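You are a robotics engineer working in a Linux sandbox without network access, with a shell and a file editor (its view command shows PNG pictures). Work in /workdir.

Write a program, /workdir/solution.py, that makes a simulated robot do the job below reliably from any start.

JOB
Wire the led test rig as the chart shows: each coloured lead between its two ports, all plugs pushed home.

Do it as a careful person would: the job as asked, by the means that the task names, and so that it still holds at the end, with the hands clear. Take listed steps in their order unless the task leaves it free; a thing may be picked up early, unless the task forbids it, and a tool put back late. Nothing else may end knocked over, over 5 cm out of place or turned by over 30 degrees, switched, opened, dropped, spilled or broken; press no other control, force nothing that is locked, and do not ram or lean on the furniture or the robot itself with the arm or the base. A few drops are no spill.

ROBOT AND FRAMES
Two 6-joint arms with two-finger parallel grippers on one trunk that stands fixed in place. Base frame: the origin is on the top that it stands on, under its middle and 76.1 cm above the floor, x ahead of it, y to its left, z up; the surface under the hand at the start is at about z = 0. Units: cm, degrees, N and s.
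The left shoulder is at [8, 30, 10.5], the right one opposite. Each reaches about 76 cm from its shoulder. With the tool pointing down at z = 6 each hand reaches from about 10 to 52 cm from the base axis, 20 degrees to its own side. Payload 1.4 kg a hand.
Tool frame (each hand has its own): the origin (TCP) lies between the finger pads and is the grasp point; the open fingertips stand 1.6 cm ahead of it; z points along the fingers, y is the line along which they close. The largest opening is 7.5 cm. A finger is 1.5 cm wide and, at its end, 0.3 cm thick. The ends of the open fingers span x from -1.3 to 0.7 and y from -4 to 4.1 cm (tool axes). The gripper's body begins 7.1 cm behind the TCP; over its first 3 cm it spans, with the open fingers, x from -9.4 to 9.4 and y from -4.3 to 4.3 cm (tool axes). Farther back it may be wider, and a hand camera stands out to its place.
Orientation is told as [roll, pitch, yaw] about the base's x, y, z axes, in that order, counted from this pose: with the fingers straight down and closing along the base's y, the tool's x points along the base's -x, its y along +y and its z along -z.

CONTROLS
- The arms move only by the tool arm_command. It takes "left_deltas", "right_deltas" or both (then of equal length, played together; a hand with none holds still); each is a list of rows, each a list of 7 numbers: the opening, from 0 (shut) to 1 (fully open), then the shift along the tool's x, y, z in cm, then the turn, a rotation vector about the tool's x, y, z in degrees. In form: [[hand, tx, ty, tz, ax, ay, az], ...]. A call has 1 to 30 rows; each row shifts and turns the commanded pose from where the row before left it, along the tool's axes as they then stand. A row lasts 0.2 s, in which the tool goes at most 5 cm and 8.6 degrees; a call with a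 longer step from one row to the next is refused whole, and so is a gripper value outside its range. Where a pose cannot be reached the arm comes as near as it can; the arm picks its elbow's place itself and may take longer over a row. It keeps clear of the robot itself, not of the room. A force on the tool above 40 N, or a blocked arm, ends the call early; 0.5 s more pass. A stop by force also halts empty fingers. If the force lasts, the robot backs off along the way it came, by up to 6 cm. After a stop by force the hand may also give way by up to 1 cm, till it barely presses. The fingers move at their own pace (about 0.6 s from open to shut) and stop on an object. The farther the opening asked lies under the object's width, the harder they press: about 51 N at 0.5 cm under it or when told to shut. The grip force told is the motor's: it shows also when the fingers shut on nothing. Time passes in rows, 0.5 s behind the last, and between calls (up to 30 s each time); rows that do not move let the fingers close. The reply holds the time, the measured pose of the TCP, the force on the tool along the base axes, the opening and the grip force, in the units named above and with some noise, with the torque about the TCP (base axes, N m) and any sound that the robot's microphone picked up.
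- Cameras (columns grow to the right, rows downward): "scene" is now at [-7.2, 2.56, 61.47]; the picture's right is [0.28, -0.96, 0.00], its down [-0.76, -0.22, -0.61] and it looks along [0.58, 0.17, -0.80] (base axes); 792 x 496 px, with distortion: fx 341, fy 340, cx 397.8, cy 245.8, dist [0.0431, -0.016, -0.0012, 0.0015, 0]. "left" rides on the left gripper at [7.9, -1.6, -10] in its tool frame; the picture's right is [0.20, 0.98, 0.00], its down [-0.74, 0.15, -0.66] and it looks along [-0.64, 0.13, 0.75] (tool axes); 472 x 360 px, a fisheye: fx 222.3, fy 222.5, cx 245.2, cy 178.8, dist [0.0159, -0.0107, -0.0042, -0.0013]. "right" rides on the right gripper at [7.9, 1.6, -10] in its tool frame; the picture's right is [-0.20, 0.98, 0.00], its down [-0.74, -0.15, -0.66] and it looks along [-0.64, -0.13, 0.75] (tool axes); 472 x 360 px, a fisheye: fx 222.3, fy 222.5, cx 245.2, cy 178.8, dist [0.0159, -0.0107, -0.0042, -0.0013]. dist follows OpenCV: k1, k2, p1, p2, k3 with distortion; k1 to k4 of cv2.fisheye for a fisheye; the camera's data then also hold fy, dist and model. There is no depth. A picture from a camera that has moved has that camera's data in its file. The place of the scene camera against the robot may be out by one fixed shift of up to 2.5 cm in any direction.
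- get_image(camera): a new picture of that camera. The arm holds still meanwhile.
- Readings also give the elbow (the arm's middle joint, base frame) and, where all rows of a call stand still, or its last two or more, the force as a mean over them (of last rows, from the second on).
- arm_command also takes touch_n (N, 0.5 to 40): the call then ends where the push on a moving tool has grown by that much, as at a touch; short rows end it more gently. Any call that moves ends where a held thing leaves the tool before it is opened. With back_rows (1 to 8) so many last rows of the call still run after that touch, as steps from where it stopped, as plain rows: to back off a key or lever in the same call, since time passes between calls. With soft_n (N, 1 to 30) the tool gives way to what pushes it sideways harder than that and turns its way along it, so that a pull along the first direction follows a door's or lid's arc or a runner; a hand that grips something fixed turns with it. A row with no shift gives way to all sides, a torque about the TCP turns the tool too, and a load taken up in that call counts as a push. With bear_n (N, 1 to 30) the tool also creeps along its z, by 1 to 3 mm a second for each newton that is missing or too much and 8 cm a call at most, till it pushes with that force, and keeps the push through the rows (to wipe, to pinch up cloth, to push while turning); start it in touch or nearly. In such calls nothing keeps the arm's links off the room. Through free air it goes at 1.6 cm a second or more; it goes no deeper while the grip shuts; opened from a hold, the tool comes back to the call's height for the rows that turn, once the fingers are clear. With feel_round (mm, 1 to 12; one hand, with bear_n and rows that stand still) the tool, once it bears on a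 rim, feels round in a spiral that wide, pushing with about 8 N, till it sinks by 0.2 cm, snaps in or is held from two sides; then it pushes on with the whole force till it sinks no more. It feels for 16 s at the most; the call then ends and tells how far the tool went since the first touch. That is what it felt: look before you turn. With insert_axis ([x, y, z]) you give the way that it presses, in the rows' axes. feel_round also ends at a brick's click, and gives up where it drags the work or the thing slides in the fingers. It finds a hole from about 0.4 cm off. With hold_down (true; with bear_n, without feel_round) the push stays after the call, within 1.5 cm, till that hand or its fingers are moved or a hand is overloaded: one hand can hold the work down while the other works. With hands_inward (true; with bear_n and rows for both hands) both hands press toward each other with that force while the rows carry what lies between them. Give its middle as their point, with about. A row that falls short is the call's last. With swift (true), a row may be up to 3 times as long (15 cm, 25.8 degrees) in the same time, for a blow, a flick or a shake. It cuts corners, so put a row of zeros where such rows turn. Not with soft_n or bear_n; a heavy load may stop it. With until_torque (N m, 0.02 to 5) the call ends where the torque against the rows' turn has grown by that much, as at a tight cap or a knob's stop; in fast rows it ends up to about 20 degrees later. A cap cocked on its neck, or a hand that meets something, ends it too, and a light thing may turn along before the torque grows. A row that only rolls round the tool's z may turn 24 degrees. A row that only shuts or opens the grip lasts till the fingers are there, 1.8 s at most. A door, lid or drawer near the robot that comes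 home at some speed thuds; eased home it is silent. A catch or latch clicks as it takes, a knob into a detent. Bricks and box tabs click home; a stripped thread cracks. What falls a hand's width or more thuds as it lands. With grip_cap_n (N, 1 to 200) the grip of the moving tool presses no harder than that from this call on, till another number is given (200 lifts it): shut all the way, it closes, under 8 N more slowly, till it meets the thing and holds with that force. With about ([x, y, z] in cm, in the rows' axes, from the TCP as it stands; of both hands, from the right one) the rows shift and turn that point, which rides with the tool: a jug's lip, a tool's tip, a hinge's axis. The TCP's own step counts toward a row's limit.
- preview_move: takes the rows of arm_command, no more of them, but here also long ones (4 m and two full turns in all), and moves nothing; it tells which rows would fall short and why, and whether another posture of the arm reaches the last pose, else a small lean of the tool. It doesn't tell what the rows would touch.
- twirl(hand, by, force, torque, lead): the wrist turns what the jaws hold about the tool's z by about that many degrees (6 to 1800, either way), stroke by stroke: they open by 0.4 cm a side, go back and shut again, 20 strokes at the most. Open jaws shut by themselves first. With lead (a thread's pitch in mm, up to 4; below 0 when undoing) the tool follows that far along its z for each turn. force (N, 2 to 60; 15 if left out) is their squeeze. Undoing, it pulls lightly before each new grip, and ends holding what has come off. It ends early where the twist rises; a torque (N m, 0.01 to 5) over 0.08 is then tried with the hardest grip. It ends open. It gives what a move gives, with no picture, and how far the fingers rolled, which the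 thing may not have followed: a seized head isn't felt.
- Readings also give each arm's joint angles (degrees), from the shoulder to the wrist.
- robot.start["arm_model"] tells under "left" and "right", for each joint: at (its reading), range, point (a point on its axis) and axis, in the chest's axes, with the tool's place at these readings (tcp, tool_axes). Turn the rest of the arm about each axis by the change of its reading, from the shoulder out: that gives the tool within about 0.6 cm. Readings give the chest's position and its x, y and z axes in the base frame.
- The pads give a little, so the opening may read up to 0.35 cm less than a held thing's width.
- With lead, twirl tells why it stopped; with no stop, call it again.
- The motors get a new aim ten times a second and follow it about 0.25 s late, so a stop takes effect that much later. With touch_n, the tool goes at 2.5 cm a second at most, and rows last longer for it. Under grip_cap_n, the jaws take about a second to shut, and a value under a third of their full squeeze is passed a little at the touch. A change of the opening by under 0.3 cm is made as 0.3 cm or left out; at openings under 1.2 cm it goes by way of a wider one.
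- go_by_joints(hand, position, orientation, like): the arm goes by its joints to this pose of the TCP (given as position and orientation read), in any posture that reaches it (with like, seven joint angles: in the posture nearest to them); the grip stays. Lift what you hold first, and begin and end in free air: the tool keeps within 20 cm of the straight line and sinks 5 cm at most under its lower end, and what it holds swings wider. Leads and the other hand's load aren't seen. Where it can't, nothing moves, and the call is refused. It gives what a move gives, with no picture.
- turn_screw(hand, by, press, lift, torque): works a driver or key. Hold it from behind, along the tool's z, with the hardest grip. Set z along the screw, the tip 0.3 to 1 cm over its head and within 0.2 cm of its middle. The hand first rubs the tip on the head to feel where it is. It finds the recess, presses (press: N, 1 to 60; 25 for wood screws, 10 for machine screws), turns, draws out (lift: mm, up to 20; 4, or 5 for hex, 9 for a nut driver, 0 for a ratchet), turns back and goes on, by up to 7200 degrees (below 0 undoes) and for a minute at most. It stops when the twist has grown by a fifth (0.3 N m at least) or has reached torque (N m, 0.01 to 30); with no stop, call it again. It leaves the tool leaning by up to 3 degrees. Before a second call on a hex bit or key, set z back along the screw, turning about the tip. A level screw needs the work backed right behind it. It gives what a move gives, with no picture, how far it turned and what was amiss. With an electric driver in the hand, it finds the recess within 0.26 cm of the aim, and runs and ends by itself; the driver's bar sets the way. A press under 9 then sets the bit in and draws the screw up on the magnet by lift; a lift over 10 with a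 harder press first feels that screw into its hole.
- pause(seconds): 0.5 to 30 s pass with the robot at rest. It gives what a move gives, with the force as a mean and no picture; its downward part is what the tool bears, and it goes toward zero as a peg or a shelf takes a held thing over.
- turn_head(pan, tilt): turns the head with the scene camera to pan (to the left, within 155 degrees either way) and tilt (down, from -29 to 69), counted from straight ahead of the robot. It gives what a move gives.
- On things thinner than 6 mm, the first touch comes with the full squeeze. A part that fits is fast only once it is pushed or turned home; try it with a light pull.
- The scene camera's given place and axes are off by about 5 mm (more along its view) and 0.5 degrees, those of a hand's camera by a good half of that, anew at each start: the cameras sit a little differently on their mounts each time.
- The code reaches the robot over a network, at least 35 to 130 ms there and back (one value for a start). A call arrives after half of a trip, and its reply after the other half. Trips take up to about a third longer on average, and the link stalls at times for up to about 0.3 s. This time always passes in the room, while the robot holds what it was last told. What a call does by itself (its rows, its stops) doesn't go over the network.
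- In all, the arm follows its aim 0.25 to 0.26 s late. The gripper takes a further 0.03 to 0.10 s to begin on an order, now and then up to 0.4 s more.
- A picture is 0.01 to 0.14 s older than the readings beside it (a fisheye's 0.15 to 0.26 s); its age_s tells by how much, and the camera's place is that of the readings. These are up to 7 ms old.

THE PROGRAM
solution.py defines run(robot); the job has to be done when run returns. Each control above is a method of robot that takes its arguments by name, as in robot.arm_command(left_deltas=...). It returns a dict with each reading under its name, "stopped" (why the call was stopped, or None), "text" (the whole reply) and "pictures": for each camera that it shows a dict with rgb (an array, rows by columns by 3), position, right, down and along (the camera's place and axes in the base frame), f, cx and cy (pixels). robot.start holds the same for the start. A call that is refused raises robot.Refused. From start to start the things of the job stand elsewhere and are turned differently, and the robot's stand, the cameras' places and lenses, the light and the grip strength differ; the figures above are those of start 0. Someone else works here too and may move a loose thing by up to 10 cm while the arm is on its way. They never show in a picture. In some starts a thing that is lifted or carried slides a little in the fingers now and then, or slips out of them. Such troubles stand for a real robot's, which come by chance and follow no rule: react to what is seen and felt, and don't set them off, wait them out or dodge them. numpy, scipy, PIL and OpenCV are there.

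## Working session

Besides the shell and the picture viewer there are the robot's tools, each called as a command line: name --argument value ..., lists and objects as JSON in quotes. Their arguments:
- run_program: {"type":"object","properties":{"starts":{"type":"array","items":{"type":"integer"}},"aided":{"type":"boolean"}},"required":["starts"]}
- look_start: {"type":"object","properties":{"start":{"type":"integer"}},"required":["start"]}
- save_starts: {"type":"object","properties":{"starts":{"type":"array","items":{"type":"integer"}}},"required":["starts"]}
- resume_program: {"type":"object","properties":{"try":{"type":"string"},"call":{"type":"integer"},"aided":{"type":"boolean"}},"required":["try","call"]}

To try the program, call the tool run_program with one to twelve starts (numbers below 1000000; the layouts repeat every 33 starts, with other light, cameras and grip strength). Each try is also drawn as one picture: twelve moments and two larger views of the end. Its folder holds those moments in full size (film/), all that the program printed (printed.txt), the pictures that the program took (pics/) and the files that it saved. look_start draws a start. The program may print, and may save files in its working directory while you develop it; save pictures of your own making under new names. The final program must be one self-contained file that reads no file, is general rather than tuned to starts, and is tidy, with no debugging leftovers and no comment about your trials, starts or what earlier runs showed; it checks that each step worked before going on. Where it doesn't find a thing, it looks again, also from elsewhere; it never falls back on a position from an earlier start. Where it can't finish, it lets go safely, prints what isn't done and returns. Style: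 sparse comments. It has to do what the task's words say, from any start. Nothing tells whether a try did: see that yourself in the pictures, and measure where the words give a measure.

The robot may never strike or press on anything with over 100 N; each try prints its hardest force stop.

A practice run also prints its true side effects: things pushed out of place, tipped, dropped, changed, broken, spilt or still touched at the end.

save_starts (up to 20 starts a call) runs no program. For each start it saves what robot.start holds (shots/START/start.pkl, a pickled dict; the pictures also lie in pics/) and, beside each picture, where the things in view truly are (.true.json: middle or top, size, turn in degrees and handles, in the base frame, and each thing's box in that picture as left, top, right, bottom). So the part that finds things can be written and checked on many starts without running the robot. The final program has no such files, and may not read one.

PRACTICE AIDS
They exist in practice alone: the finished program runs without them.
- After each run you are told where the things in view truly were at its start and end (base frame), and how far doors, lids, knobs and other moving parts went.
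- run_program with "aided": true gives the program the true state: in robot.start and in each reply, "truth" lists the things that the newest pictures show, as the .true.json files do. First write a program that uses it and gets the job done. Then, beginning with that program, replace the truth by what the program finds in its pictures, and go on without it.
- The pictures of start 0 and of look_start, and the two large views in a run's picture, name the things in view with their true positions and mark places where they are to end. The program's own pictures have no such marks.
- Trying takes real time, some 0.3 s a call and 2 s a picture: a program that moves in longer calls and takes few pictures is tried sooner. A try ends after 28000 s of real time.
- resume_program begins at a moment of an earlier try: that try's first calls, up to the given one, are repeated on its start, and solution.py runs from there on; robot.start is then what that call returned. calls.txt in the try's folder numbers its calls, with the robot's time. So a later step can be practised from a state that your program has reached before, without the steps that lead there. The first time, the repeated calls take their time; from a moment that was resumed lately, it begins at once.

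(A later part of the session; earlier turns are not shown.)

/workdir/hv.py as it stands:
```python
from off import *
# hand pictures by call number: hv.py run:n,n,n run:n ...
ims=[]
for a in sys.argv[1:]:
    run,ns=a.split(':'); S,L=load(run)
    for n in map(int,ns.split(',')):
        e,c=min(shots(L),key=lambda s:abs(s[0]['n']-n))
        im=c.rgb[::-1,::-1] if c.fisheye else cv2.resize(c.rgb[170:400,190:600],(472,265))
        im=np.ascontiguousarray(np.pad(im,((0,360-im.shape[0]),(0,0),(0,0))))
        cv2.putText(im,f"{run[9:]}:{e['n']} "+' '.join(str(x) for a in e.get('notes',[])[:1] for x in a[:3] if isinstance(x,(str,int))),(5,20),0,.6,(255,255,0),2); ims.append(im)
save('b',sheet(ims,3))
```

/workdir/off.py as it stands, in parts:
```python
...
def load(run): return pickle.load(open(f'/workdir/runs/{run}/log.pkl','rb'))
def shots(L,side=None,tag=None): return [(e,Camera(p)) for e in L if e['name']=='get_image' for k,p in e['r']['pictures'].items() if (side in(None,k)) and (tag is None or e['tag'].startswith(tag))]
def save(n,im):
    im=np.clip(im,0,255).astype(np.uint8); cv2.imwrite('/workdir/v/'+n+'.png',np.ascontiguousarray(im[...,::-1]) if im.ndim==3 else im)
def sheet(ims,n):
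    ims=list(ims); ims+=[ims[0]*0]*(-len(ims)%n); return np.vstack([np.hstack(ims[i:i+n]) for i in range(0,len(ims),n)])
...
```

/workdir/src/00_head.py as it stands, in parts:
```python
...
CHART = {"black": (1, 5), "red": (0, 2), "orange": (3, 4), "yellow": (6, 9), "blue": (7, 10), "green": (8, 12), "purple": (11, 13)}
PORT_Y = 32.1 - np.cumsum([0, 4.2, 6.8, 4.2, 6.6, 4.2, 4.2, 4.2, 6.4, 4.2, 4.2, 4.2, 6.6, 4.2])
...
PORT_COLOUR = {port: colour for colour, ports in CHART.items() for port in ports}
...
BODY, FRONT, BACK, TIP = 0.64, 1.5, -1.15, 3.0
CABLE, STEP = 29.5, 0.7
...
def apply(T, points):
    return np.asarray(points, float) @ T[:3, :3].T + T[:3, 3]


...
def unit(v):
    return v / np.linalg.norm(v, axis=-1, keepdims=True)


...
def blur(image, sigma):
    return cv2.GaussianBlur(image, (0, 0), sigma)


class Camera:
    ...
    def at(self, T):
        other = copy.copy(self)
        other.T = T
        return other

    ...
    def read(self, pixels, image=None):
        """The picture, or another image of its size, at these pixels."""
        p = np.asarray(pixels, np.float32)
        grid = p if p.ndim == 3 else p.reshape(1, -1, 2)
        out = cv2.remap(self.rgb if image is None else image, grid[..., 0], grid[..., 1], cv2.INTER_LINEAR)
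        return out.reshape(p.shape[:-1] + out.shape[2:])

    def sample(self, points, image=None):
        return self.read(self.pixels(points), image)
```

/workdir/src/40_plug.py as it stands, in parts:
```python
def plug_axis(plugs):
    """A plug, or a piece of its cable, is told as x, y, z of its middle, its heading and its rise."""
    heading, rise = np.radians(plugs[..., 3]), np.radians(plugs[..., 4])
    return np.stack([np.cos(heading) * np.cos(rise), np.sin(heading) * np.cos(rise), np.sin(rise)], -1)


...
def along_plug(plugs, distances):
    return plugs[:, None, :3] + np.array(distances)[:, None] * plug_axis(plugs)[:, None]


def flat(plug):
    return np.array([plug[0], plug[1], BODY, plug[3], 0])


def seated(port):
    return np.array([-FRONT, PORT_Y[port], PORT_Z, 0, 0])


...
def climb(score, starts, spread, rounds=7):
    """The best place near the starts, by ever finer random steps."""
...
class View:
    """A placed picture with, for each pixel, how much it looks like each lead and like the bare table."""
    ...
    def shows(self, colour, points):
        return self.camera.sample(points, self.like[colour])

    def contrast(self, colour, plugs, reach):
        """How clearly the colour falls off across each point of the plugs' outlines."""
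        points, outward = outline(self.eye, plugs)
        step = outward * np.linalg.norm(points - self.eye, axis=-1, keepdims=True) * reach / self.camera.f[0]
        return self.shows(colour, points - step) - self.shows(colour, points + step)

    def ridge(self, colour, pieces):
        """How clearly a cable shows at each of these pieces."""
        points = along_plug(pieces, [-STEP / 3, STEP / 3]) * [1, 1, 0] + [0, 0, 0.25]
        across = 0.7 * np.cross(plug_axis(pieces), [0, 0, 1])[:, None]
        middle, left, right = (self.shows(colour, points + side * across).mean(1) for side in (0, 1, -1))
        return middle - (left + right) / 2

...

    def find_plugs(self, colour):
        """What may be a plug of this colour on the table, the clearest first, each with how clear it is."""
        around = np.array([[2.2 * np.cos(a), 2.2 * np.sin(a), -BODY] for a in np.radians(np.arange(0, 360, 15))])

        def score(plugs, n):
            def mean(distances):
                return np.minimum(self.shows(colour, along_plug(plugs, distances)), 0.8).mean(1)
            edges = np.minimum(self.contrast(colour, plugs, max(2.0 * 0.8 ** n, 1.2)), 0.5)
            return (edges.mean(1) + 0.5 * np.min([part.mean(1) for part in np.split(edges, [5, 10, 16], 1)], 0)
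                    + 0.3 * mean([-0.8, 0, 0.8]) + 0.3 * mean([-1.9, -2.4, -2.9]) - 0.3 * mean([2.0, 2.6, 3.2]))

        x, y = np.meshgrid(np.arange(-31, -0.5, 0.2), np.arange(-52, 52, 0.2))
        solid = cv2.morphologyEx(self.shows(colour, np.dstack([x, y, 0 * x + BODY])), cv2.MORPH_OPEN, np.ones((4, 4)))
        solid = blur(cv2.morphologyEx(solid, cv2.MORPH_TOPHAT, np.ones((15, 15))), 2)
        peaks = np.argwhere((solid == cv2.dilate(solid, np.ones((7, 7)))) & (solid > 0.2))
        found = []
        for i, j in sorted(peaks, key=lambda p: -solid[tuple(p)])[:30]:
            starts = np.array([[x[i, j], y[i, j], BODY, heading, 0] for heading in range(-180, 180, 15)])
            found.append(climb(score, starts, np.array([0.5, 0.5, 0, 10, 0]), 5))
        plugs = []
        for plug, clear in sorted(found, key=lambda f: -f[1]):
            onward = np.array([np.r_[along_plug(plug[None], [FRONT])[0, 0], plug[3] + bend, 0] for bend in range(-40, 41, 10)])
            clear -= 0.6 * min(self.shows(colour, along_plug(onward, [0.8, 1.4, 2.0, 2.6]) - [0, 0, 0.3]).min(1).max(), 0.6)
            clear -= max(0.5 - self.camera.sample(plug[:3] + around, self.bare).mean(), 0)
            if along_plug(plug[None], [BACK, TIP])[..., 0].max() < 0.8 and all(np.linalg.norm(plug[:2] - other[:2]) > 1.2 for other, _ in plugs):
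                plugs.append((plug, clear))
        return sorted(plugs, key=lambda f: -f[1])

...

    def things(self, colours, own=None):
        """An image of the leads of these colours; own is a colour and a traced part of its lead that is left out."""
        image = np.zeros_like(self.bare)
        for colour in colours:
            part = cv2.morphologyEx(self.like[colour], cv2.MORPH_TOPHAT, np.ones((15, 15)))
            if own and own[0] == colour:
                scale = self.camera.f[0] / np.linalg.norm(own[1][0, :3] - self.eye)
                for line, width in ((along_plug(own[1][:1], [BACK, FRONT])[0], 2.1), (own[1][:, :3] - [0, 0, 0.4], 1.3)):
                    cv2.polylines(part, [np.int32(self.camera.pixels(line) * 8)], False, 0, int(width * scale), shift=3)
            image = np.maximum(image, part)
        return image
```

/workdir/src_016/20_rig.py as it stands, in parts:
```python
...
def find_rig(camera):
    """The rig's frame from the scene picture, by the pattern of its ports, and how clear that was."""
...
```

```bash
cd /workdir; cp -r src src_019; python3 s.py 019 bad
```

```text
== 019_start0 clean 12 of 28 t t1072
  53 tug red (-3,22,-24)>(-9,19) s2 k-25 cr0.6
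  69 tug red (-3,21,-11)>(-20,16) s8 k0 cr0.6 SNAG
  83 tug red (-3,21,-8)>(-17,14) s10 k0 cr0.6 SNAG
  97 tug red (-3,21,0)>(-19,13) s9 k0 cr0.6
  112 tug red (-3,22,-13)>(-18,18) s8 k0 cr0.6
  126 tug red (-3,22,-24)>(-19,18) s10 k0 cr0.6
  140 wire pur (-5,-29,13)>13 S(-0.4,-0.5) S(-0.2,-0.7) s 12!
  424 tug ora (-3,13,-4)>(-8,13) s2 k0 cr0.41
  438 tug ora (-3,13,-7)>(-11,14) s4 k0 cr0.6
  524 tug yel (-10,-5,30)>(-15,-6) s2 k-45 cr0.4
  613 tug bla (-4,24,-6)>(-16,30) s10 k0 cr0.6
  629 tug bla (-6,24,-16)>(-12,27) s4 k0 cr0.6
  681 tug red (-3,22,-20)>(-20,19) s6 k45 cr0.6 c0.00
  688 tug red (-3,22,-20)>(-13,18) s4 k0 cr0.6
  703 tug red (-2,22,-48)>(-12,34) s4 k25 cr0.6
  718 wire red (-5,31,-11)>0 cr0.41 s 12!
== 019_start13 clean 11 of 20 t t966
  266 wire gre (-10,-18,43)>8 c0.24 S(-0.1,-0.6) S(-0.0,-0.8) s 12!
  336 tug blu (-10,1,2)>(-17,1) s4 k0 cr0.38
  352 tug blu (-12,2,1)>(-17,2) s2 k0 cr0.05
  368 tug blu (-14,2,4)>(-20,2) s3 k0 cr0.07
  382 tug blu (-16,2,9)>(-22,1) s3 k0 cr0.08
  505 wire bla (-4,30,45)>1 W1.16 g1.37,-0.78 s 12? s 32?
  555 press bla>1 32?
  574 press bla>1 17!
  590 wire pur (-7,-29,-5)>11 S(-0.1,-0.8) S(-0.0,-0.8) s 12!
== 019_start18 clean 12 of 45 t t1307
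  298 wire bla (-16,37,66)>5 W1.15 g1.32,-0.79 s 22!
  333 tug bla (-13,24,70)>(-17,18) s2 k0 cr0.6
  415 tug yel (-5,-6,28)>(-16,-9) s6 k-45 cr0.52
  431 tug yel (-10,-5,34)>(-14,-7) s2 k0 cr0.52
  446 tug yel (-9,-5,32)>(-16,-9) s4 k0 cr0.48
  497 tug gre (-17,-20,1)>(-22,-18) s4 k0 cr0.6
  551 tug gre (-13,-20,-68)>(-10,-19) s0 k0 cr0.33
  572 wire gre (-10,-18,-20)>8 c0.23 W0.0 g-0.01,-2.37
  591 wire gre (-10,-17,-32)>8 W1.15 g1.32,-0.67 s 32?
  625 press gre>8 W0.0 g0.6,-0.92
  639 wire gre (-4,-10,26)>8 c0.19 s 32?
  677 press gre>8 W0.0 g0.68,-0.68
  694 search green -20 1
  694 tug gre (-3,-10,-172)>(-15,-13) s0 k180 cr0.56 c0.21 c0.13 W0.0 g0.83,-1.21
  716 search green -20 0
  720 search green -7 0
  724 search green -33 0
  728 search green 7 0
  732 search green 20 0
  736 search green 33 0
  736 tug gre (-3,-12,-14)>(-9,-9) s2 k0 cr0.6 c0.04
  747 search green -20 0
  751 search green -7 0
  755 search green -33 0
  759 search green 7 0
  763 search green 20 0
  767 search green 33 0
  767 wire gre (-7,-20,-67)>8 cr0.39 c0.14 c0.09
  776 tug gre (-5,-11,-5)>(-6,-8) s0 k-20 cr0.6 c0.18
  796 wire gre (-7,-9,-8)>8 cr0.38 c0.19 S(-0.1,-0.3) s 32?
  849 press gre>8 W0.0 g0.79,-0.73
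  861 tug gre (-4,-9,-29)>(-10,-4) s0 k0 cr0.27
  880 wire gre (-9,-8,9)>8 cr0.6 c0.19 c0.19 S(-0.0,-0.4) s 32?
== 019_start30 clean 12 of 25 t t896
  270 search black 20 0
  274 search black 7 0
  278 search black 33 0
  282 search black -7 0
  286 search black -20 0
  290 search black -33 0
  290 tug bla (-3,28,35)>(-9,26) s3 k0 cr0.53
  337 wire gre (-15,-22,14)>12 s 12? s 17!
  525 search blue -7 1
  525 tug blu (-4,-4,16)>(-10,-5) s3 k0 cr0.42
  539 wire blu (-4,-8,-19)>10 W0.96 g0.6,-1.95
  556 tug blu (-4,-7,-16)>(-9,-7) s2 k0 cr0.23
  570 wire blu (-4,-7,-15)>10 W1.22 g1.04,-1.28 S(0.0,-0.5) S(0.1,-0.6) S(0.2,-0.9) s 17!
== 019_start4 clean 11 of 35 t t1216
  265 tug blu (-5,-8,-16)>(-19,-1) s10 k0 cr0.6
  281 tug blu (-10,-6,-23)>(-18,-1) s6 k0 cr0.6
  295 tug blu (-13,-5,-36)>(-20,0) s6 k0 cr0.55
  309 wire blu (-17,-4,-64)>10 cr0.31 s 6!
  376 wire bla (-4,31,52)>5 W0.0 g0.59,-1.83
  393 tug bla (-4,31,57)>(-14,25) s9 k0 cr0.26
  407 tug bla (-3,31,60)>(-10,29) s4 k0 cr0.46
  427 search black 20 0
  431 search black 7 0
  435 search black 33 1
  435 tug bla (-4,31,-157)>(-10,30) s0 k180 cr0.6 c0.20 c0.17 W0.06 g1.28,-1.29
  453 tug bla (-2,31,50)>(-13,26) s8 k0 cr0.6
  467 tug bla (-2,32,44)>(-13,28) s7 k0 cr0.6
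  591 tug gre (-10,-21,-81)>(-7,-20) s0 k0 cr0.31 c0.15
  612 wire gre (-7,-21,-65)>8 c0.09
  621 tug gre (-7,-21,-65)>(-11,-22) s0 k0 cr0.3 c0.22
  640 wire gre (-10,-22,-40)>8 cr0.32 c0.22 S(0.1,-0.5) S(0.1,-0.7) S(0.1,-0.9) S(-0.2,-0.9)
  723 tug gre (-10,-11,17)>(-12,-8) s0 k-20 cr0.6 W0.0 g-0.34,-1.89
  741 wire gre (-11,-11,32)>8 cr0.57 s 32? POP
  779 press blu>7 32?
  799 press yel>9 W1.2 g0.53,-1.27 27!
  817 press gre>8 W0.0 g0.62,-1.13
  829 tug bla (-2,31,58)>(-10,29) s4 k-25 cr0.6
  845 tug bla (-4,33,63)>(-12,29) s4 k-25 cr0.6
== 019_start7 clean 11 of 61 t t1334
  196 wire gre (-15,-25,-21)>12 W1.03 g0.55,-1.42
  213 wire gre (-14,-28,-66)>12 S(-0.1,-0.6) S(-0.1,-0.7) s 12!
  409 wire bla (-5,28,5)>5 s 12? s 12!
  526 tug yel (-13,-6,39)>(-20,-16) s7 k0 cr0.45
  540 wire yel (-16,-9,50)>6 s 32?
  574 press yel>6 32?
  595 press yel>6 32? SNAG
  620 search yellow -7 0
  624 search yellow 7 0
  628 search yellow -20 0
  632 search yellow 20 0
  636 search yellow -33 0
  640 search yellow 33 0
  640 wire yel (-16,-6,-101)>6 c0.17 W0.0 g1.32,-1.07
  663 search yellow -7 0
  667 search yellow 7 1
  672 search yellow -7 0
  676 search yellow 7 0
  680 search yellow -20 0
  684 search yellow 20 0
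  688 search yellow -33 0
  692 search yellow 33 0
  692 tug yel (-16,-6,-90)>(-16,-4) s2 k0 cr0.02
  712 search yellow -7 0
  716 search yellow 7 0
  720 search yellow -20 0
  724 search yellow 20 0
  728 search yellow -33 0
  732 search yellow 33 0
  732 wire yel (-14,-6,-93)>6 cr0.4 c0.20 W0.07 g0.84,-1.34
  753 search yellow -7 0
  757 search yellow 7 1
  762 search yellow -7 0
  766 search yellow 7 0
  770 search yellow -20 0
  774 search yellow 20 0
  778 search yellow -33 0
  782 search yellow 33 0
  782 wire yel (-14,-3,-55)>6 W0.0 g0.87,-1.1
  804 search yellow -7 0
  808 search yellow 7 0
  812 search yellow -20 0
  816 search yellow 20 0
  820 search yellow -33 0
  824 search yellow 33 0
  824 tug yel (-14,-6,-91)>(-13,-3) s2 k0 cr0.38
  843 search yellow -7 1
  843 tug yel (-1,3,-163)>(-13,6) s0 k180 cr0.6 c0.23 c0.22 W0.0 g1.94,-2.83
  862 tug yel (-3,1,2)>(-10,1) s2 k0 cr0.31
  875 wire yel (-3,1,2)>6 S(-0.1,-0.7) s 12!
```

```bash
cd /workdir; cat > sv.py <<'E'
from off import *
# rectified scene views: sv.py run:n,n,n run:a-b ...  (nearest scene picture to each call number; 9999 = last); zoomed round the action
ims=[]; k=.11
for a in sys.argv[1:]:
    run,ns=a.split(':'); S,L=load(run); sc=shots(L,'scene'); eye=[e['more']['cam'] for e,c in sc if 'cam' in e.get('more',{})][0]; y0=0
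    if '-' in ns: lo,hi=map(int,ns.split('-')); pick=[s for s in sc if lo<=s[0]['n']<=hi]
    else: pick=[min(sc,key=lambda s:abs(s[0]['n']-int(n))) for n in ns.split(',')]
    for i,(e,c) in enumerate(pick):
        acts=[(f,a) for f in L[e['n']-1:e['n']+30] for a in f.get('notes',[]) if a[0] in('wire','tug','press')][:1]
        if acts and (i==0 or '-' not in ns): a=acts[0][1]; y0=PORT_Y[a[2]] if a[0]=='press' else a[2][1]
        y,x=np.meshgrid(np.arange(y0+20,y0-20-1e-6,-k)[:363],np.arange(6,-23,-k)); im=c.at(eye).sample(np.dstack([x,y,0*x+.4]))
        im=np.ascontiguousarray(255*np.clip(im/np.percentile(im,97),0,1)**.8); px=lambda p:(int((y0+20-p[1])/k),int((6-p[0])/k)); t=''
        for f,a in acts:
            t=f"{a[0]} {a[1]} {a[-1] if a[0]!='tug' else ''}"
            if a[0]!='press': cv2.circle(im,px(a[2]),14,(255,0,255),1)
            if a[0]=='tug': cv2.arrowedLine(im,px(f['more']['path'][int(round(a[4]/STEP))]),px(a[3]),(0,200,200),1)
        cv2.putText(im,f"{run[9:]}:{e['n']} "+t,(5,257),0,.5,(0,0,0),2); ims.append(im)
save('b',sheet(ims,4))
E
python3 sv.py 019_start0:19,53,69,83,97,112,126,424,438,613,629,681,688,703,718,9999
```

```text
(no output)
```

View /workdir/v/b.png

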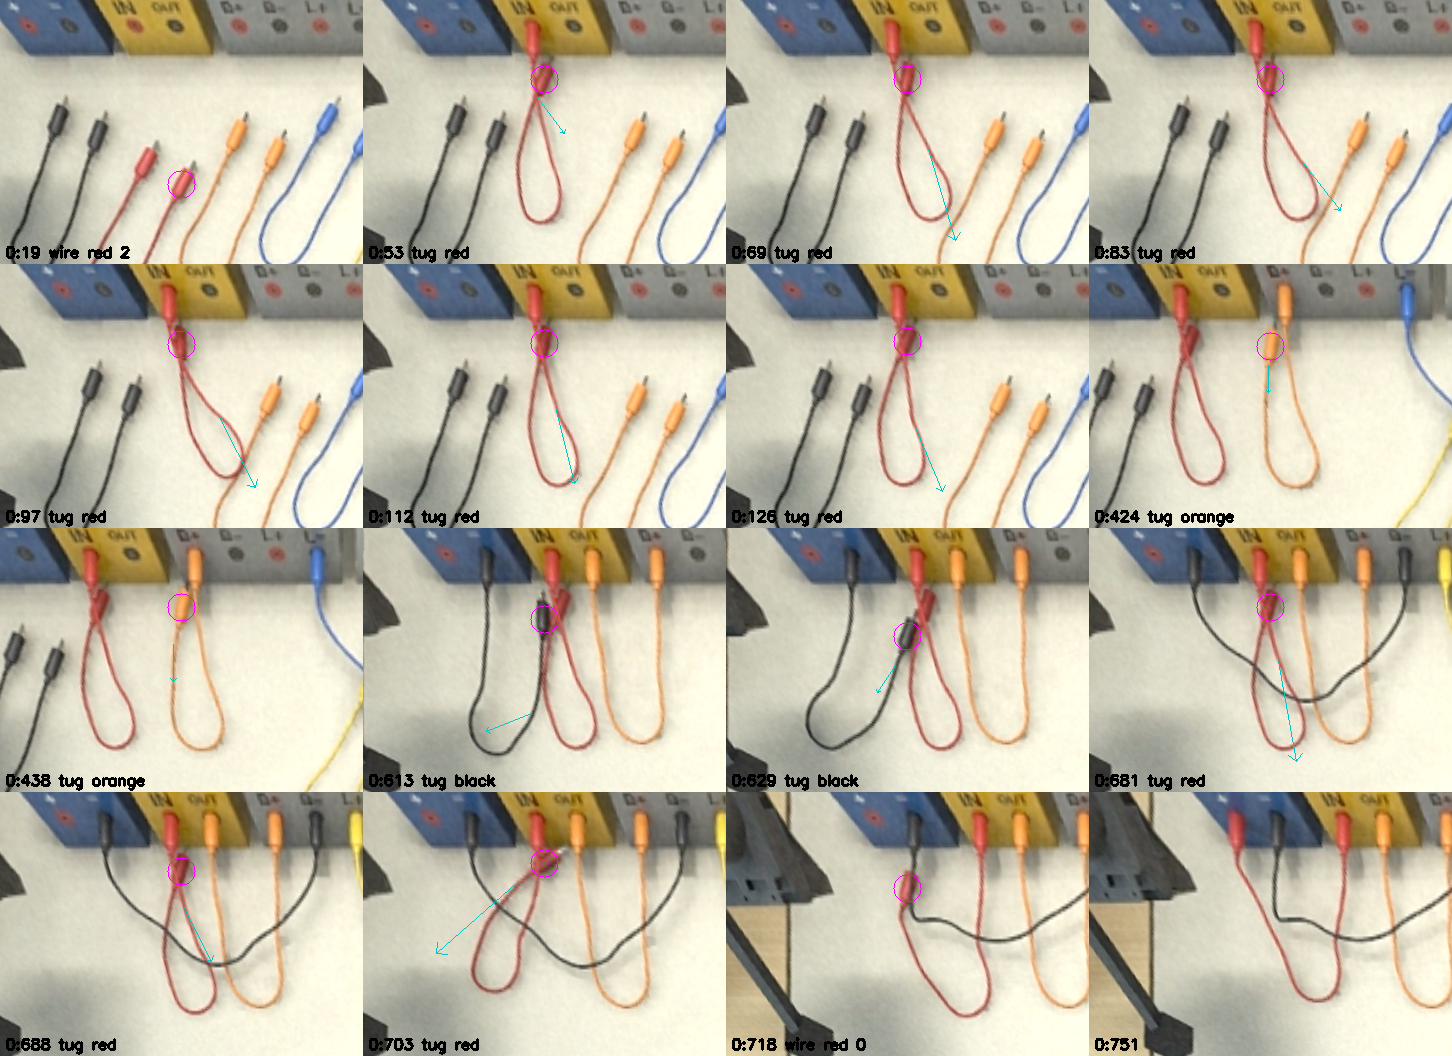

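```bash
cd /workdir; cat > a14.py <<'E'
from off import *
# tugs: true plug motion while held and after release
for d in sorted(glob.glob(f'runs/{sys.argv[1]}*')):
    S,L=load(d[5:]); rig=find_rig(shots(L,'scene')[0][1])[0]
    for i,e in enumerate(L):
        for a in e.get('notes',[]):
            if a[0]!='tug': continue
            def P(j):
                T=[t for t in L[j]['r'].get('truth',[]) if t['name']==a[1]+' test plug']
                return np.array([np.r_[t['centre'],t['yaw']+90] for t in T])
            if len(P(i))<2: continue
            k=np.linalg.norm(P(i)[:,:2]-apply(rig,a[2][:3])[:2],axis=1).argmin()
            end=next(j for j in range(i+1,len(L)) if any(b[0]=='filled' for b in L[j].get('notes',[])))
            c=[j for j in range(i,end) if any(b[0]=='carry' for b in L[j].get('notes',[]))]
            if not c or len(P(c[-1]))<2 or len(P(end))<2: continue
            pc=e['more']['path'][int(round(a[4]/STEP))]
            print(d[9:],e['n'],a[1][:3],'s%.1f'%a[4],'k',a[5],'want',(a[3]-pc[:3])[:2].round(),'held',(P(c[-1])[k]-P(i)[k]).round(),'after',(P(end)[k]-P(i)[k])[[0,1,3]].round())
E
python3 a14.py 019
```

```text
start0 53 red s2.1 k -25 want [-4. -3.] held [ 0. -0. -0. 13.] after [ 0. -0. 13.]
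start0 69 red s8.4 k 0 want [-10.  -3.] held [0. 0. 0. 5.] after [0. 0. 3.]
start0 83 red s10.5 k 0 want [-5. -4.] held [ 0.  0. -0.  8.] after [0. 0. 9.]
start0 97 red s9.1 k 0 want [-8. -4.] held [  0.   0.   0. -15.] after [  0.   0. -15.]
start0 112 red s7.7 k 0 want [-8. -2.] held [  0.   0.   0. -10.] after [  0.   0. -10.]
start0 126 red s9.8 k 0 want [-7. -3.] held [ 0. -0.  0.  3.] after [ 0. -0.  3.]
start0 438 ora s4.2 k 0 want [-4.  0.] held [-4.  1. -0.  6.] after [-2.  2. 22.]
start0 524 yel s2.1 k -45 want [-3.  0.] held [-0.  3.  0. 23.] after [-0.  3. 23.]
start0 613 bla s10.5 k 0 want [-2.  5.] held [ -3.   1.   0. -32.] after [ -2.  -0. -19.]
start0 629 bla s3.5 k 0 want [-3.  2.] held [-2.  4.  0. 19.] after [ 1.  1. 17.]
start0 688 red s4.2 k 0 want [-6. -3.] held [  1.  -0.   0. -36.] after [  1.  -0. -36.]
start0 703 red s3.5 k 25 want [-8.  9.] held [-3.  9.  1. 29.] after [-3.  9. 38.]
start13 336 blu s3.5 k 0 want [-4.  0.] held [-4.  1.  0.  5.] after [-4.  1.  5.]
start13 352 blu s2.1 k 0 want [-3.  0.] held [-2. -0.  0. -6.] after [-1.  0.  2.]
start13 368 blu s2.8 k 0 want [-3.  0.] held [-3.  0.  0.  4.] after [-2.  0.  5.]
start13 382 blu s2.8 k 0 want [-3. -1.] held [-3. -1.  0. -9.] after [0. 0. 9.]
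start18 333 bla s2.1 k 0 want [-4. -4.] held [ -1.  -6.   1. -69.] after [-4. -3. 17.]
start18 415 yel s5.6 k -45 want [-5. -1.] held [-5.  0.  0.  6.] after [-4.  1. 20.]
start18 431 yel s2.1 k 0 want [-3. -1.] held [ -2.  -3.   0. -40.] after [ 0.  0. -4.]
start18 446 yel s4.2 k 0 want [-3. -2.] held [-3. -2.  0.  4.] after [-2.  0.  8.]
start30 290 bla s2.8 k 0 want [-4. -1.] held [ -4.  -3.   0. -32.] after [ -3.  -3. -28.]
start30 525 blu s2.8 k 0 want [-3. -1.] held [ -3.  -2.   0. -17.] after [ -0.  -4. -35.]
start4 265 blu s9.8 k 0 want [-5.  3.] held [ -6.   2.   0. -11.] after [-5.  1. -8.]
start4 281 blu s6.3 k 0 want [-2.  2.] held [ -3.   1.   0. -12.] after [ -3.   1. -12.]
start4 295 blu s5.6 k 0 want [-3.  2.] held [-4.  1.  0. -8.] after [ -4.   1. -27.]
start4 393 bla s9.1 k 0 want [-4. -1.] held [ 0. -0.  0.  0.] after [0. 0. 2.]
start4 407 bla s3.5 k 0 want [-5.  1.] held [  1.   0.   0. -15.] after [  1.   0. -15.]
start4 453 bla s8.4 k 0 want [-4. -1.] held [0. 0. 0. 0.] after [ 0.  0. -5.]
start4 467 bla s7.0 k 0 want [-5. -1.] held [-0.  0.  0. 14.] after [-0.  0. 14.]
start4 829 bla s3.5 k -25 want [-6.  1.] held [-1.  2.  0.  5.] after [-1.  2.  5.]
start4 845 bla s3.5 k -25 want [-7. -1.] held [ 0. -1.  0. -8.] after [ 0. -1. -8.]
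start7 526 yel s7.0 k 0 want [-3. -4.] held [-3. -4.  0. -1.] after [-3. -4.  3.]
start7 692 yel s2.1 k 0 want [0. 0.] held [-0. -0.  0.  3.] after [-0.  0. -1.]
start7 824 yel s2.1 k 0 want [1. 1.] held [0. 0. 0. 0.] after [0. 0. 0.]
```

```bash
cd /workdir; python3 sv.py 019_start18:497,513,551,572,591,625,639,677 019_start4:480,560,591,612,640,723,741,779 019_start7:490,526,540,574,595,620,843,875
```

```text
(no output)
```

View /workdir/v/b.png

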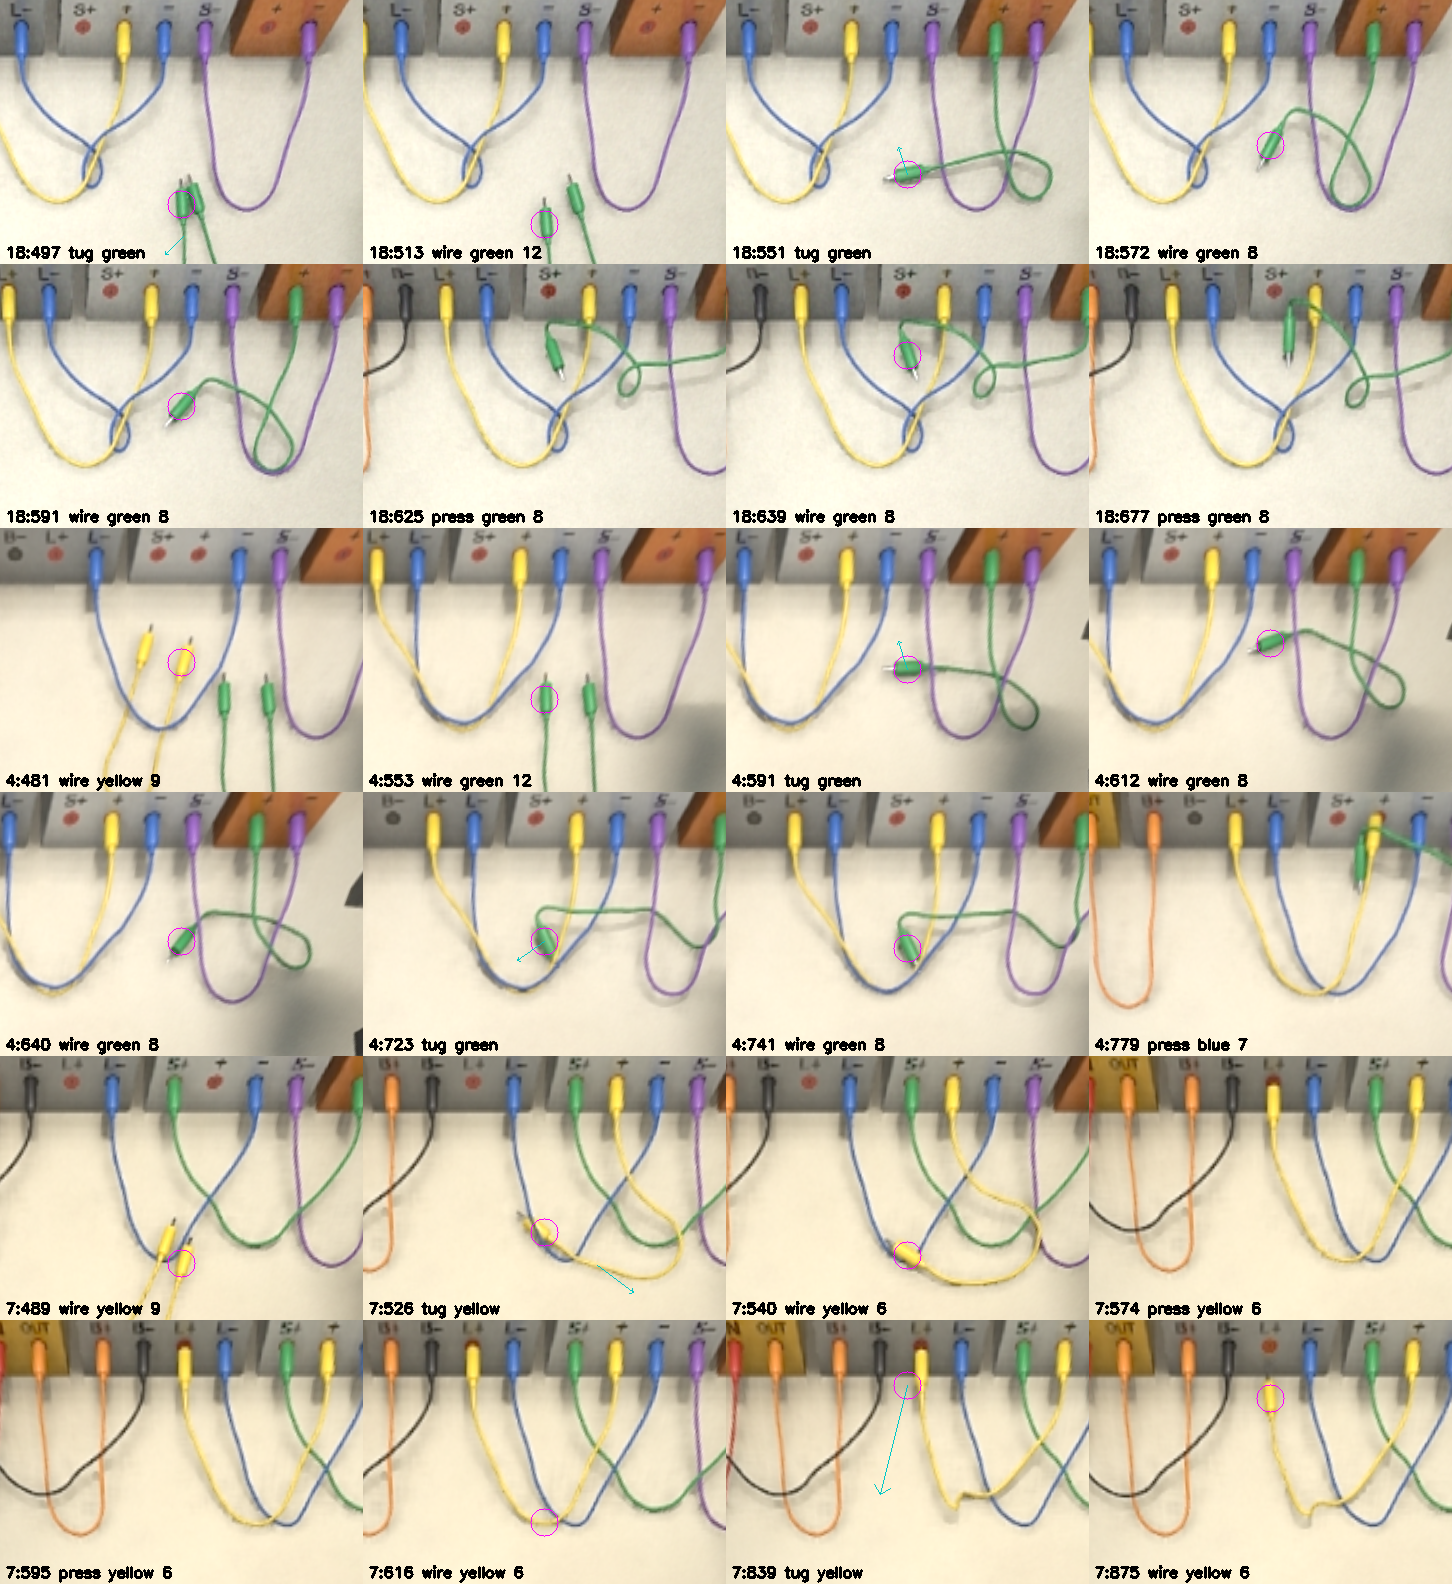

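```bash
cd /workdir; grep -E '^(55[0-9]|56[0-9]|57[0-3]|58[0-9]|59[0-4]|60[0-9]|61[0-6]) ' runs/019_start7/notes.txt | grep -v -e ' loose ' -e ' shown ' -e ' lead ' -e ' filled' -e 'carry None' -e ' aim ' -e stroke | cut -c1-140 | awk 'NR<22 || /eased|carry/'; cat > t25.py <<'E'
from off import *
for run,n in (('019_start18',551),('019_start4',591)):
    S,L=load(run); e,c=min(shots(L,'scene'),key=lambda s:abs(s[0]['n']-n)); V=View(c.at(e['more']['cam']))
    F=V.find_plugs('green'); print([np.r_[p[[0,1,3]],c] for p,c in F[:3]]); p=F[0][0]
    print(V.shows('green',along_plug(p[None],np.arange(-4,4.1,.5))))
E
python3 t25.py; python3 hv.py 019_start4:378,380,387 019_start7:544,550,566
```

```text
551 t778 shut [ 0.96  0.   -1.12 -0.01] 1.15 None [-3.4 -1.6 17. ]
559 t798 touch yellow 6 [-0.24  0.23  0.05] [-0.23  0.79  0.84] true [42.  -4.4  4.3  1.  83. ] F [-1.9 -0.5 -0.3] 14
562 t802 felt True
563 t803 push6 yellow 6 [0.46 0.09 0.04] [-0.9   0.88  0.63] true [42.6 -4.6  4.3  1.  83. ] F [-16.1  -5.3   1.7] 14
564 t804 push12 yellow 6 [0.58 0.13 0.08] [-0.74  0.87  0.65] true [42.6 -4.6  4.3  1.  82. ] F [-20.9  -2.8   1.6] 14
565 t805 push17 yellow 6 [0.68 0.15 0.13] [-0.74  0.77  0.65] true [42.6 -4.6  4.3  2.  82. ] F [-24.1  -2.7   1.7] 14
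566 t806 push22 yellow 6 [0.79 0.14 0.16] [-0.67  0.66  0.61] true [42.6 -4.6  4.3  2.  82. ] F [-28.3  -2.3   2.6] 14
567 t807 push27 yellow 6 [0.83 0.14 0.18] [-0.67  0.66  0.6 ] true [42.7 -4.7  4.3  2.  82. ] F [-32.2  -3.8   2.7] 14
568 t808 push32 yellow 6 [0.83 0.15 0.18] [-0.75  0.66  0.64] true [42.7 -4.7  4.3  2.  82. ] F [-32.9  -4.    2. ] 14
569 t810 eased yellow 6 [0.3  0.07 0.01] [-1.71  1.22  1.97] true [42.7 -4.7  4.3  2.  82. ] F [-1.3 -2.3 -1.2] 14
583 t828 shut [ 1.07 -0.   -0.84 -0.09] 1.15 None [-2.5 -0.3  5.3]
584 t830 push6 yellow 6 [1.32 0.11 0.08] [-0.47 -0.21  0.29] true [42.7 -4.6  3.8  0.  95. ] F [-11.1  -3.8   0.8] 11
585 t831 push12 yellow 6 [1.42 0.15 0.14] [-0.15 -0.32  0.15] true [42.7 -4.6  3.8  0.  95. ] F [-18.3  -2.3   2.2] 11
586 t832 push17 yellow 6 [1.52 0.18 0.15] [-0.07 -0.42  0.01] true [42.7 -4.6  3.8  0.  95. ] F [-24.6  -3.9   1.4] 11
587 t833 push22 yellow 6 [1.61 0.16 0.21] [-0.16 -0.52  0.14] true [42.7 -4.6  3.8  0.  95. ] F [-26.4  -2.5   0.3] 11
588 t834 push27 yellow 6 [1.7  0.14 0.27] [-0.16 -0.62 -0.07] true [42.8 -4.6  3.8  1.  95. ] F [-29.8  -1.6   0.7] 11
589 t835 push32 yellow 6 [1.71 0.14 0.27] [-0.16 -0.62 -0.07] true [42.8 -4.6  3.8  1.  95. ] F [-31.2  -2.8   0.2] 11
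590 t837 eased yellow 6 [1.24 0.01 0.06] [-1.17 -0.05  1.18] true [42.8 -4.6  3.8  1.  95. ] F [-2.4 -2.   0.5] 11
602 t853 shut [ 0.87 -0.   -0.82 -0.57] 1.15 None [-1.8 -0.5  4.8]
603 t854 push6 yellow 6 [ 1.36 -0.08  0.04] [ 0.08 -0.21 -0.08] true [42.7 -4.6  3.9  0.  93. ] F [-12.5  -4.2   2.1] 10
604 t856 push12 yellow 6 [ 1.51 -0.05  0.1 ] [-0.03 -0.32  0.15] true [42.8 -4.6  3.9  0.  93. ] F [-16.   -3.7  -0.6] 10
609 t863 eased yellow 6 [ 1.53 -0.19  0.04] [-0.35 -0.31  0.19] true [43.  -4.6  3.9  0.  93. ] F [-3.9 -2.3 -0.1] 10
611 t868 carry stopped in row 3 (right hand): the force on the tool changed by as much as was asked; the commanded pose now lies on the row'
[array([-13.18, -19.81, -67.67,   0.68]), array([-10.92, -29.28, -76.23,   0.32])]
[[0.   0.   0.   0.   0.03 0.54 0.74 0.74 0.77 0.8  0.83 0.79 0.43 0.21 0.1  0.   0.  ]]
[array([ -9.54, -20.85, -81.33,   0.92]), array([ -9.8 , -30.04,  18.28,   0.23])]
[[0.   0.   0.   0.   0.05 0.55 0.78 0.82 0.85 0.87 0.89 0.77 0.33 0.   0.02 0.12 0.08]]
```

View /workdir/v/b.png

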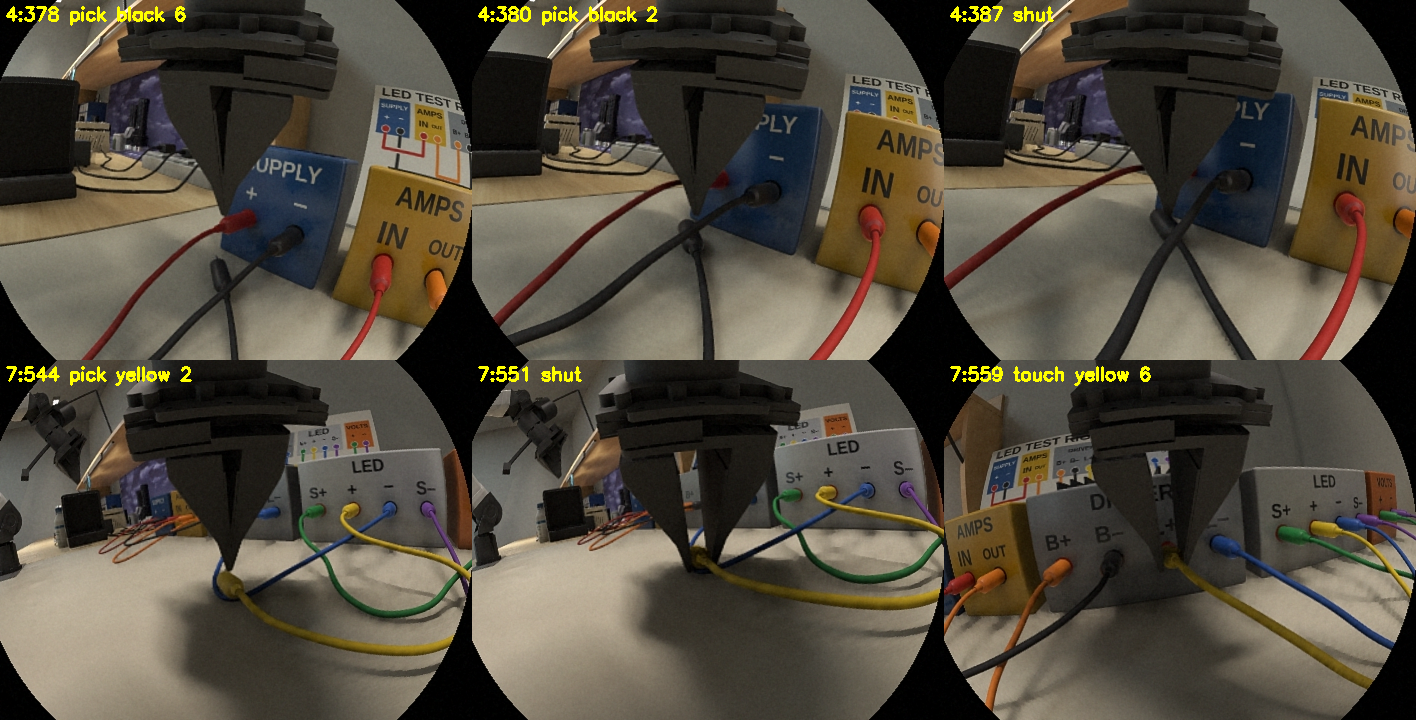

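```bash
cd /workdir; python3 - <<'E'
p='src/40_plug.py'; s=open(p).read()
a=s.index('    def find_plugs'); b=s.index('    def things')
s=s[:a]+'''    def follow(self, colour, plug, steps):
        """The likeliest ways of a cable from this plug backward, a piece for each STEP, and their scores up to each piece."""
        paths = (flat(plug) - np.outer([0, STEP, 2 * STEP], np.r_[plug_axis(flat(plug)), 0, 0]))[None]
        scores, bends = np.zeros((1, 3)), np.linspace(-30, 30, 9)
        for _ in range(steps):
            parent, bend = np.repeat(np.arange(len(paths)), len(bends)), np.tile(bends, len(paths))
            pieces = paths[parent, -1] + np.outer(bend, [0, 0, 0, 1, 0])
            pieces[:, :3] -= STEP * unit(plug_axis(pieces) + plug_axis(paths[parent, -1]))
            total = scores[parent, -1] + np.clip(self.ridge(colour, pieces), 0, 0.4) - 0.07 - (bend / 50) ** 2
            order = np.argsort(-total)
            cells = np.rint(pieces[order] / [0.2, 0.2, 1, 10, 1])
            keep = order[np.sort(np.unique(cells, axis=0, return_index=True)[1])[:150]]
            paths = np.concatenate([paths[parent[keep]], pieces[keep, None]], 1)
            scores = np.c_[scores[parent[keep]], total[keep]]
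        return paths, scores

    def trace(self, colour, plug):
        """The lead from this plug backward, as far as it shows."""
        paths, scores = self.follow(colour, plug, 16)
        best, last = np.unravel_index(scores.argmax(), scores.shape)
        return paths[best, :max(last + 1, 3)]

    def find_plugs(self, colour):
        """What may be a plug of this colour on the table, the clearest first: a thick body with a cable at one end only."""
        around = np.array([[2.2 * np.cos(a), 2.2 * np.sin(a), -BODY] for a in np.radians(np.arange(0, 360, 15))])

        def score(plugs, n):
            edges = np.minimum(self.contrast(colour, plugs, max(2.0 * 0.8 ** n, 1.2)), 0.5)
            return (edges.mean(1) + 0.5 * np.min([part.mean(1) for part in np.split(edges, [5, 10, 16], 1)], 0)
                    + 0.3 * np.minimum(self.shows(colour, along_plug(plugs, [-0.8, 0, 0.8])), 0.8).mean(1))

        x, y = np.meshgrid(np.arange(-31, -0.5, 0.2), np.arange(-52, 52, 0.2))
        solid = cv2.morphologyEx(self.shows(colour, np.dstack([x, y, 0 * x + BODY])), cv2.MORPH_OPEN, np.ones((4, 4)))
        solid = blur(cv2.morphologyEx(solid, cv2.MORPH_TOPHAT, np.ones((15, 15))), 2)
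        peaks = np.argwhere((solid == cv2.dilate(solid, np.ones((7, 7)))) & (solid > 0.2))
        found = []
        for i, j in sorted(peaks, key=lambda p: -solid[tuple(p)])[:30]:
            starts = np.array([[x[i, j], y[i, j], BODY, heading, 0] for heading in range(-90, 90, 15)])
            plug, clear = climb(score, starts, np.array([0.5, 0.5, 0, 10, 0]), 5)
            ways = [plug, np.r_[along_plug(plug[None], [FRONT + BACK])[0, 0], plug[3] % 360 - 180, 0]]
            cable = [self.follow(colour, way, 9)[1].max() / 9 for way in ways]
            plug = ways[int(np.argmax(cable))]
            clear += abs(cable[0] - cable[1]) - max(0.5 - self.camera.sample(plug[:3] + around, self.bare).mean(), 0)
            if along_plug(plug[None], [BACK, TIP])[..., 0].max() < 0.8:
                found.append((plug, clear))
        found.sort(key=lambda f: -f[1])
        return [f for i, f in enumerate(found) if all(np.linalg.norm(f[0][:2] - other[:2]) > 1.2 for other, _ in found[:i])]

'''+s[b:]
open(p,'w').write(s)
E
cat > a15.py <<'E'
from off import *
# dataset of scene views with detections and truth -> v/sc.pkl
out=[]
for d in sorted(sum([glob.glob(f'runs/{r}*') for r in sys.argv[1].split(',')],[])):
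    S,L=load(d[5:]); sc=shots(L,'scene'); rig=find_rig(sc[0][1])[0]; eye=[e['more']['cam'] for e,c in sc if 'cam' in e.get('more',{})][0]
    for e,c in sc[1:]:
        V=View(c.at(eye)); sh=np.array([V.shows(PORT_COLOUR[p],along_plug(seated(p)[None],[-.8,-.3,.2])).mean() for p in range(14)])
        F={col:V.find_plugs(col)[:4] for col in CHART if (sh[list(CHART[col])]>.48).sum()<2}
        act=[a for f in L[e['n']-1:e['n']+30] for a in f.get('notes',[]) if a[0] in('wire','tug','press','shift')][:1]
        out.append(dict(run=d[5:],n=e['n'],sh=sh,F=F,act=act,rig=rig,truth=e['r'].get('truth')))
pickle.dump(out,open('v/sc.pkl','wb'))
E
time python3 a15.py 016,019
cat > a16.py <<'E'
from off import *
D=pickle.load(open('v/sc.pkl','rb')); tr=[];fa=[]
for d in D:
    for col,F in d['F'].items():
        k=2-(d['sh'][list(CHART[col])]>.48).sum(); F=[f for f in F if not(col=='black' and (abs(f[0][1])>42 or f[0][0]<-20 or f[0][1]<0))]
        T=[t for t in d['truth'] if t['name']==col+' test plug' and t['centre'][2]<3]
        for i,(p,c) in enumerate(F):
            if T:
                P=apply(d['rig'],p[:3]); t=min(T,key=lambda t:np.linalg.norm(np.array(t['centre'])[:2]-P[:2])); ok=np.linalg.norm(np.array(t['centre'])[:2]-P[:2])<3
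                if ok and i<k:
                    tr.append(c); dh=(p[3]-t['yaw']-90+180)%360-180
                    if abs(dh)>25 or c<.75: print('T',d['run'],d['n'],col,p[[0,1,3]].round(),'%.2f'%c,'dh%.0f'%dh)
                else:
                    fa.append(c)
                    if c>.7: print('F',d['run'],d['n'],col,p[[0,1,3]].round(),'%.2f'%c,i,k)
print(np.percentile(tr,[1,5,25,50]),np.percentile(fa,[50,90,99]),len(tr),len(fa))
E
python3 a16.py | tail -50
```

```text
F 019_start0 438 yellow [-13.  -7. -20.] 0.95 2 2
F 019_start0 453 yellow [-12.  -7. -20.] 0.97 2 2
F 019_start0 486 yellow [-13.  -7. -20.] 0.95 2 2
F 019_start0 540 black [  -4.   40. -145.] 0.89 2 2
F 019_start0 576 black [  -3.   40. -156.] 0.88 2 2
F 019_start13 19 blue [-11.  -4.  -0.] 0.77 2 2
F 019_start13 55 blue [-11.  -4.   1.] 0.79 2 2
F 019_start13 121 blue [-11.  -4.  -5.] 0.75 2 2
F 019_start13 194 blue [-11.  -4.  -3.] 0.75 2 2
F 019_start13 233 blue [-10.   1.   4.] 1.16 0 2
F 019_start13 266 blue [-10.   1.   5.] 1.16 0 2
F 019_start13 336 blue [-10.   1.   4.] 1.16 0 2
F 019_start18 19 orange [-11.  11. -23.] 0.79 2 2
F 019_start18 54 orange [-11.  10. -23.] 0.82 2 2
F 019_start18 54 yellow [-10.  -7.  13.] 0.74 2 2
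F 019_start18 91 orange [-12.  11. -23.] 0.80 2 2
F 019_start18 91 yellow [-10.  -7.  12.] 0.71 2 2
F 019_start18 129 orange [-11.  10. -24.] 0.82 2 2
F 019_start18 129 yellow [-9. -7. 14.] 0.80 2 2
F 019_start18 165 orange [-12.  11. -23.] 0.80 2 2
F 019_start18 199 orange [-11.  10. -23.] 0.79 2 2
F 019_start18 199 yellow [-9. -7. 14.] 0.79 2 2
F 019_start18 232 orange [-11.  10. -24.] 0.90 2 2
T 019_start18 333 black [-13.  24.  71.] 1.09 dh-177
T 019_start18 349 black [-16.  21.  87.] 1.17 dh-178
F 019_start30 89 orange [-8.  9. 17.] 0.84 2 2
T 019_start30 233 blue [-10.  -2.  20.] 0.62 dh5
T 019_start30 266 blue [-11.  -2.  20.] 0.64 dh5
T 019_start30 304 blue [-10.  -2.  19.] 0.64 dh4
T 019_start30 337 blue [-11.  -2.  21.] 0.63 dh6
T 019_start30 385 blue [-11.  -2.  21.] 0.61 dh6
T 019_start30 417 blue [-11.  -2.  22.] 0.61 dh7
T 019_start30 454 blue [-10.  -2.  20.] 0.62 dh5
T 019_start30 485 blue [-10.  -2.  22.] 0.59 dh7
T 019_start30 521 blue [  -4.   -3. -158.] 1.00 dh-175
F 019_start4 19 orange [-6. 11. -4.] 0.87 2 2
F 019_start4 54 orange [-6. 11. -4.] 0.89 2 2
F 019_start4 88 orange [-6. 11. -3.] 0.90 2 2
T 019_start7 91 black [  -5.   32. -173.] 0.94 dh-176
T 019_start7 127 black [  -5.   32. -173.] 0.95 dh-176
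T 019_start7 162 black [  -5.   32. -173.] 0.95 dh-176
T 019_start7 196 black [  -5.   32. -173.] 0.95 dh-176
T 019_start7 213 black [  -5.   32. -174.] 0.95 dh-177
T 019_start7 307 black [  -5.   32. -174.] 0.94 dh-177
T 019_start7 340 black [  -5.   32. -174.] 0.94 dh-177
T 019_start7 409 black [  -5.   32. -173.] 0.94 dh-176
T 019_start7 526 yellow [-13.  -5.  87.] 0.73 dh35
F 019_start7 526 yellow [-16. -21. -25.] 0.72 1 1
F 019_start7 862 yellow [-15.  -4. 117.] 0.79 1 1
[0.94 1.02 1.18 1.27] [0.5  0.72 0.95] 1194 699
real	6m58.102s
user	6m56.546s
sys	0m1.265s
```

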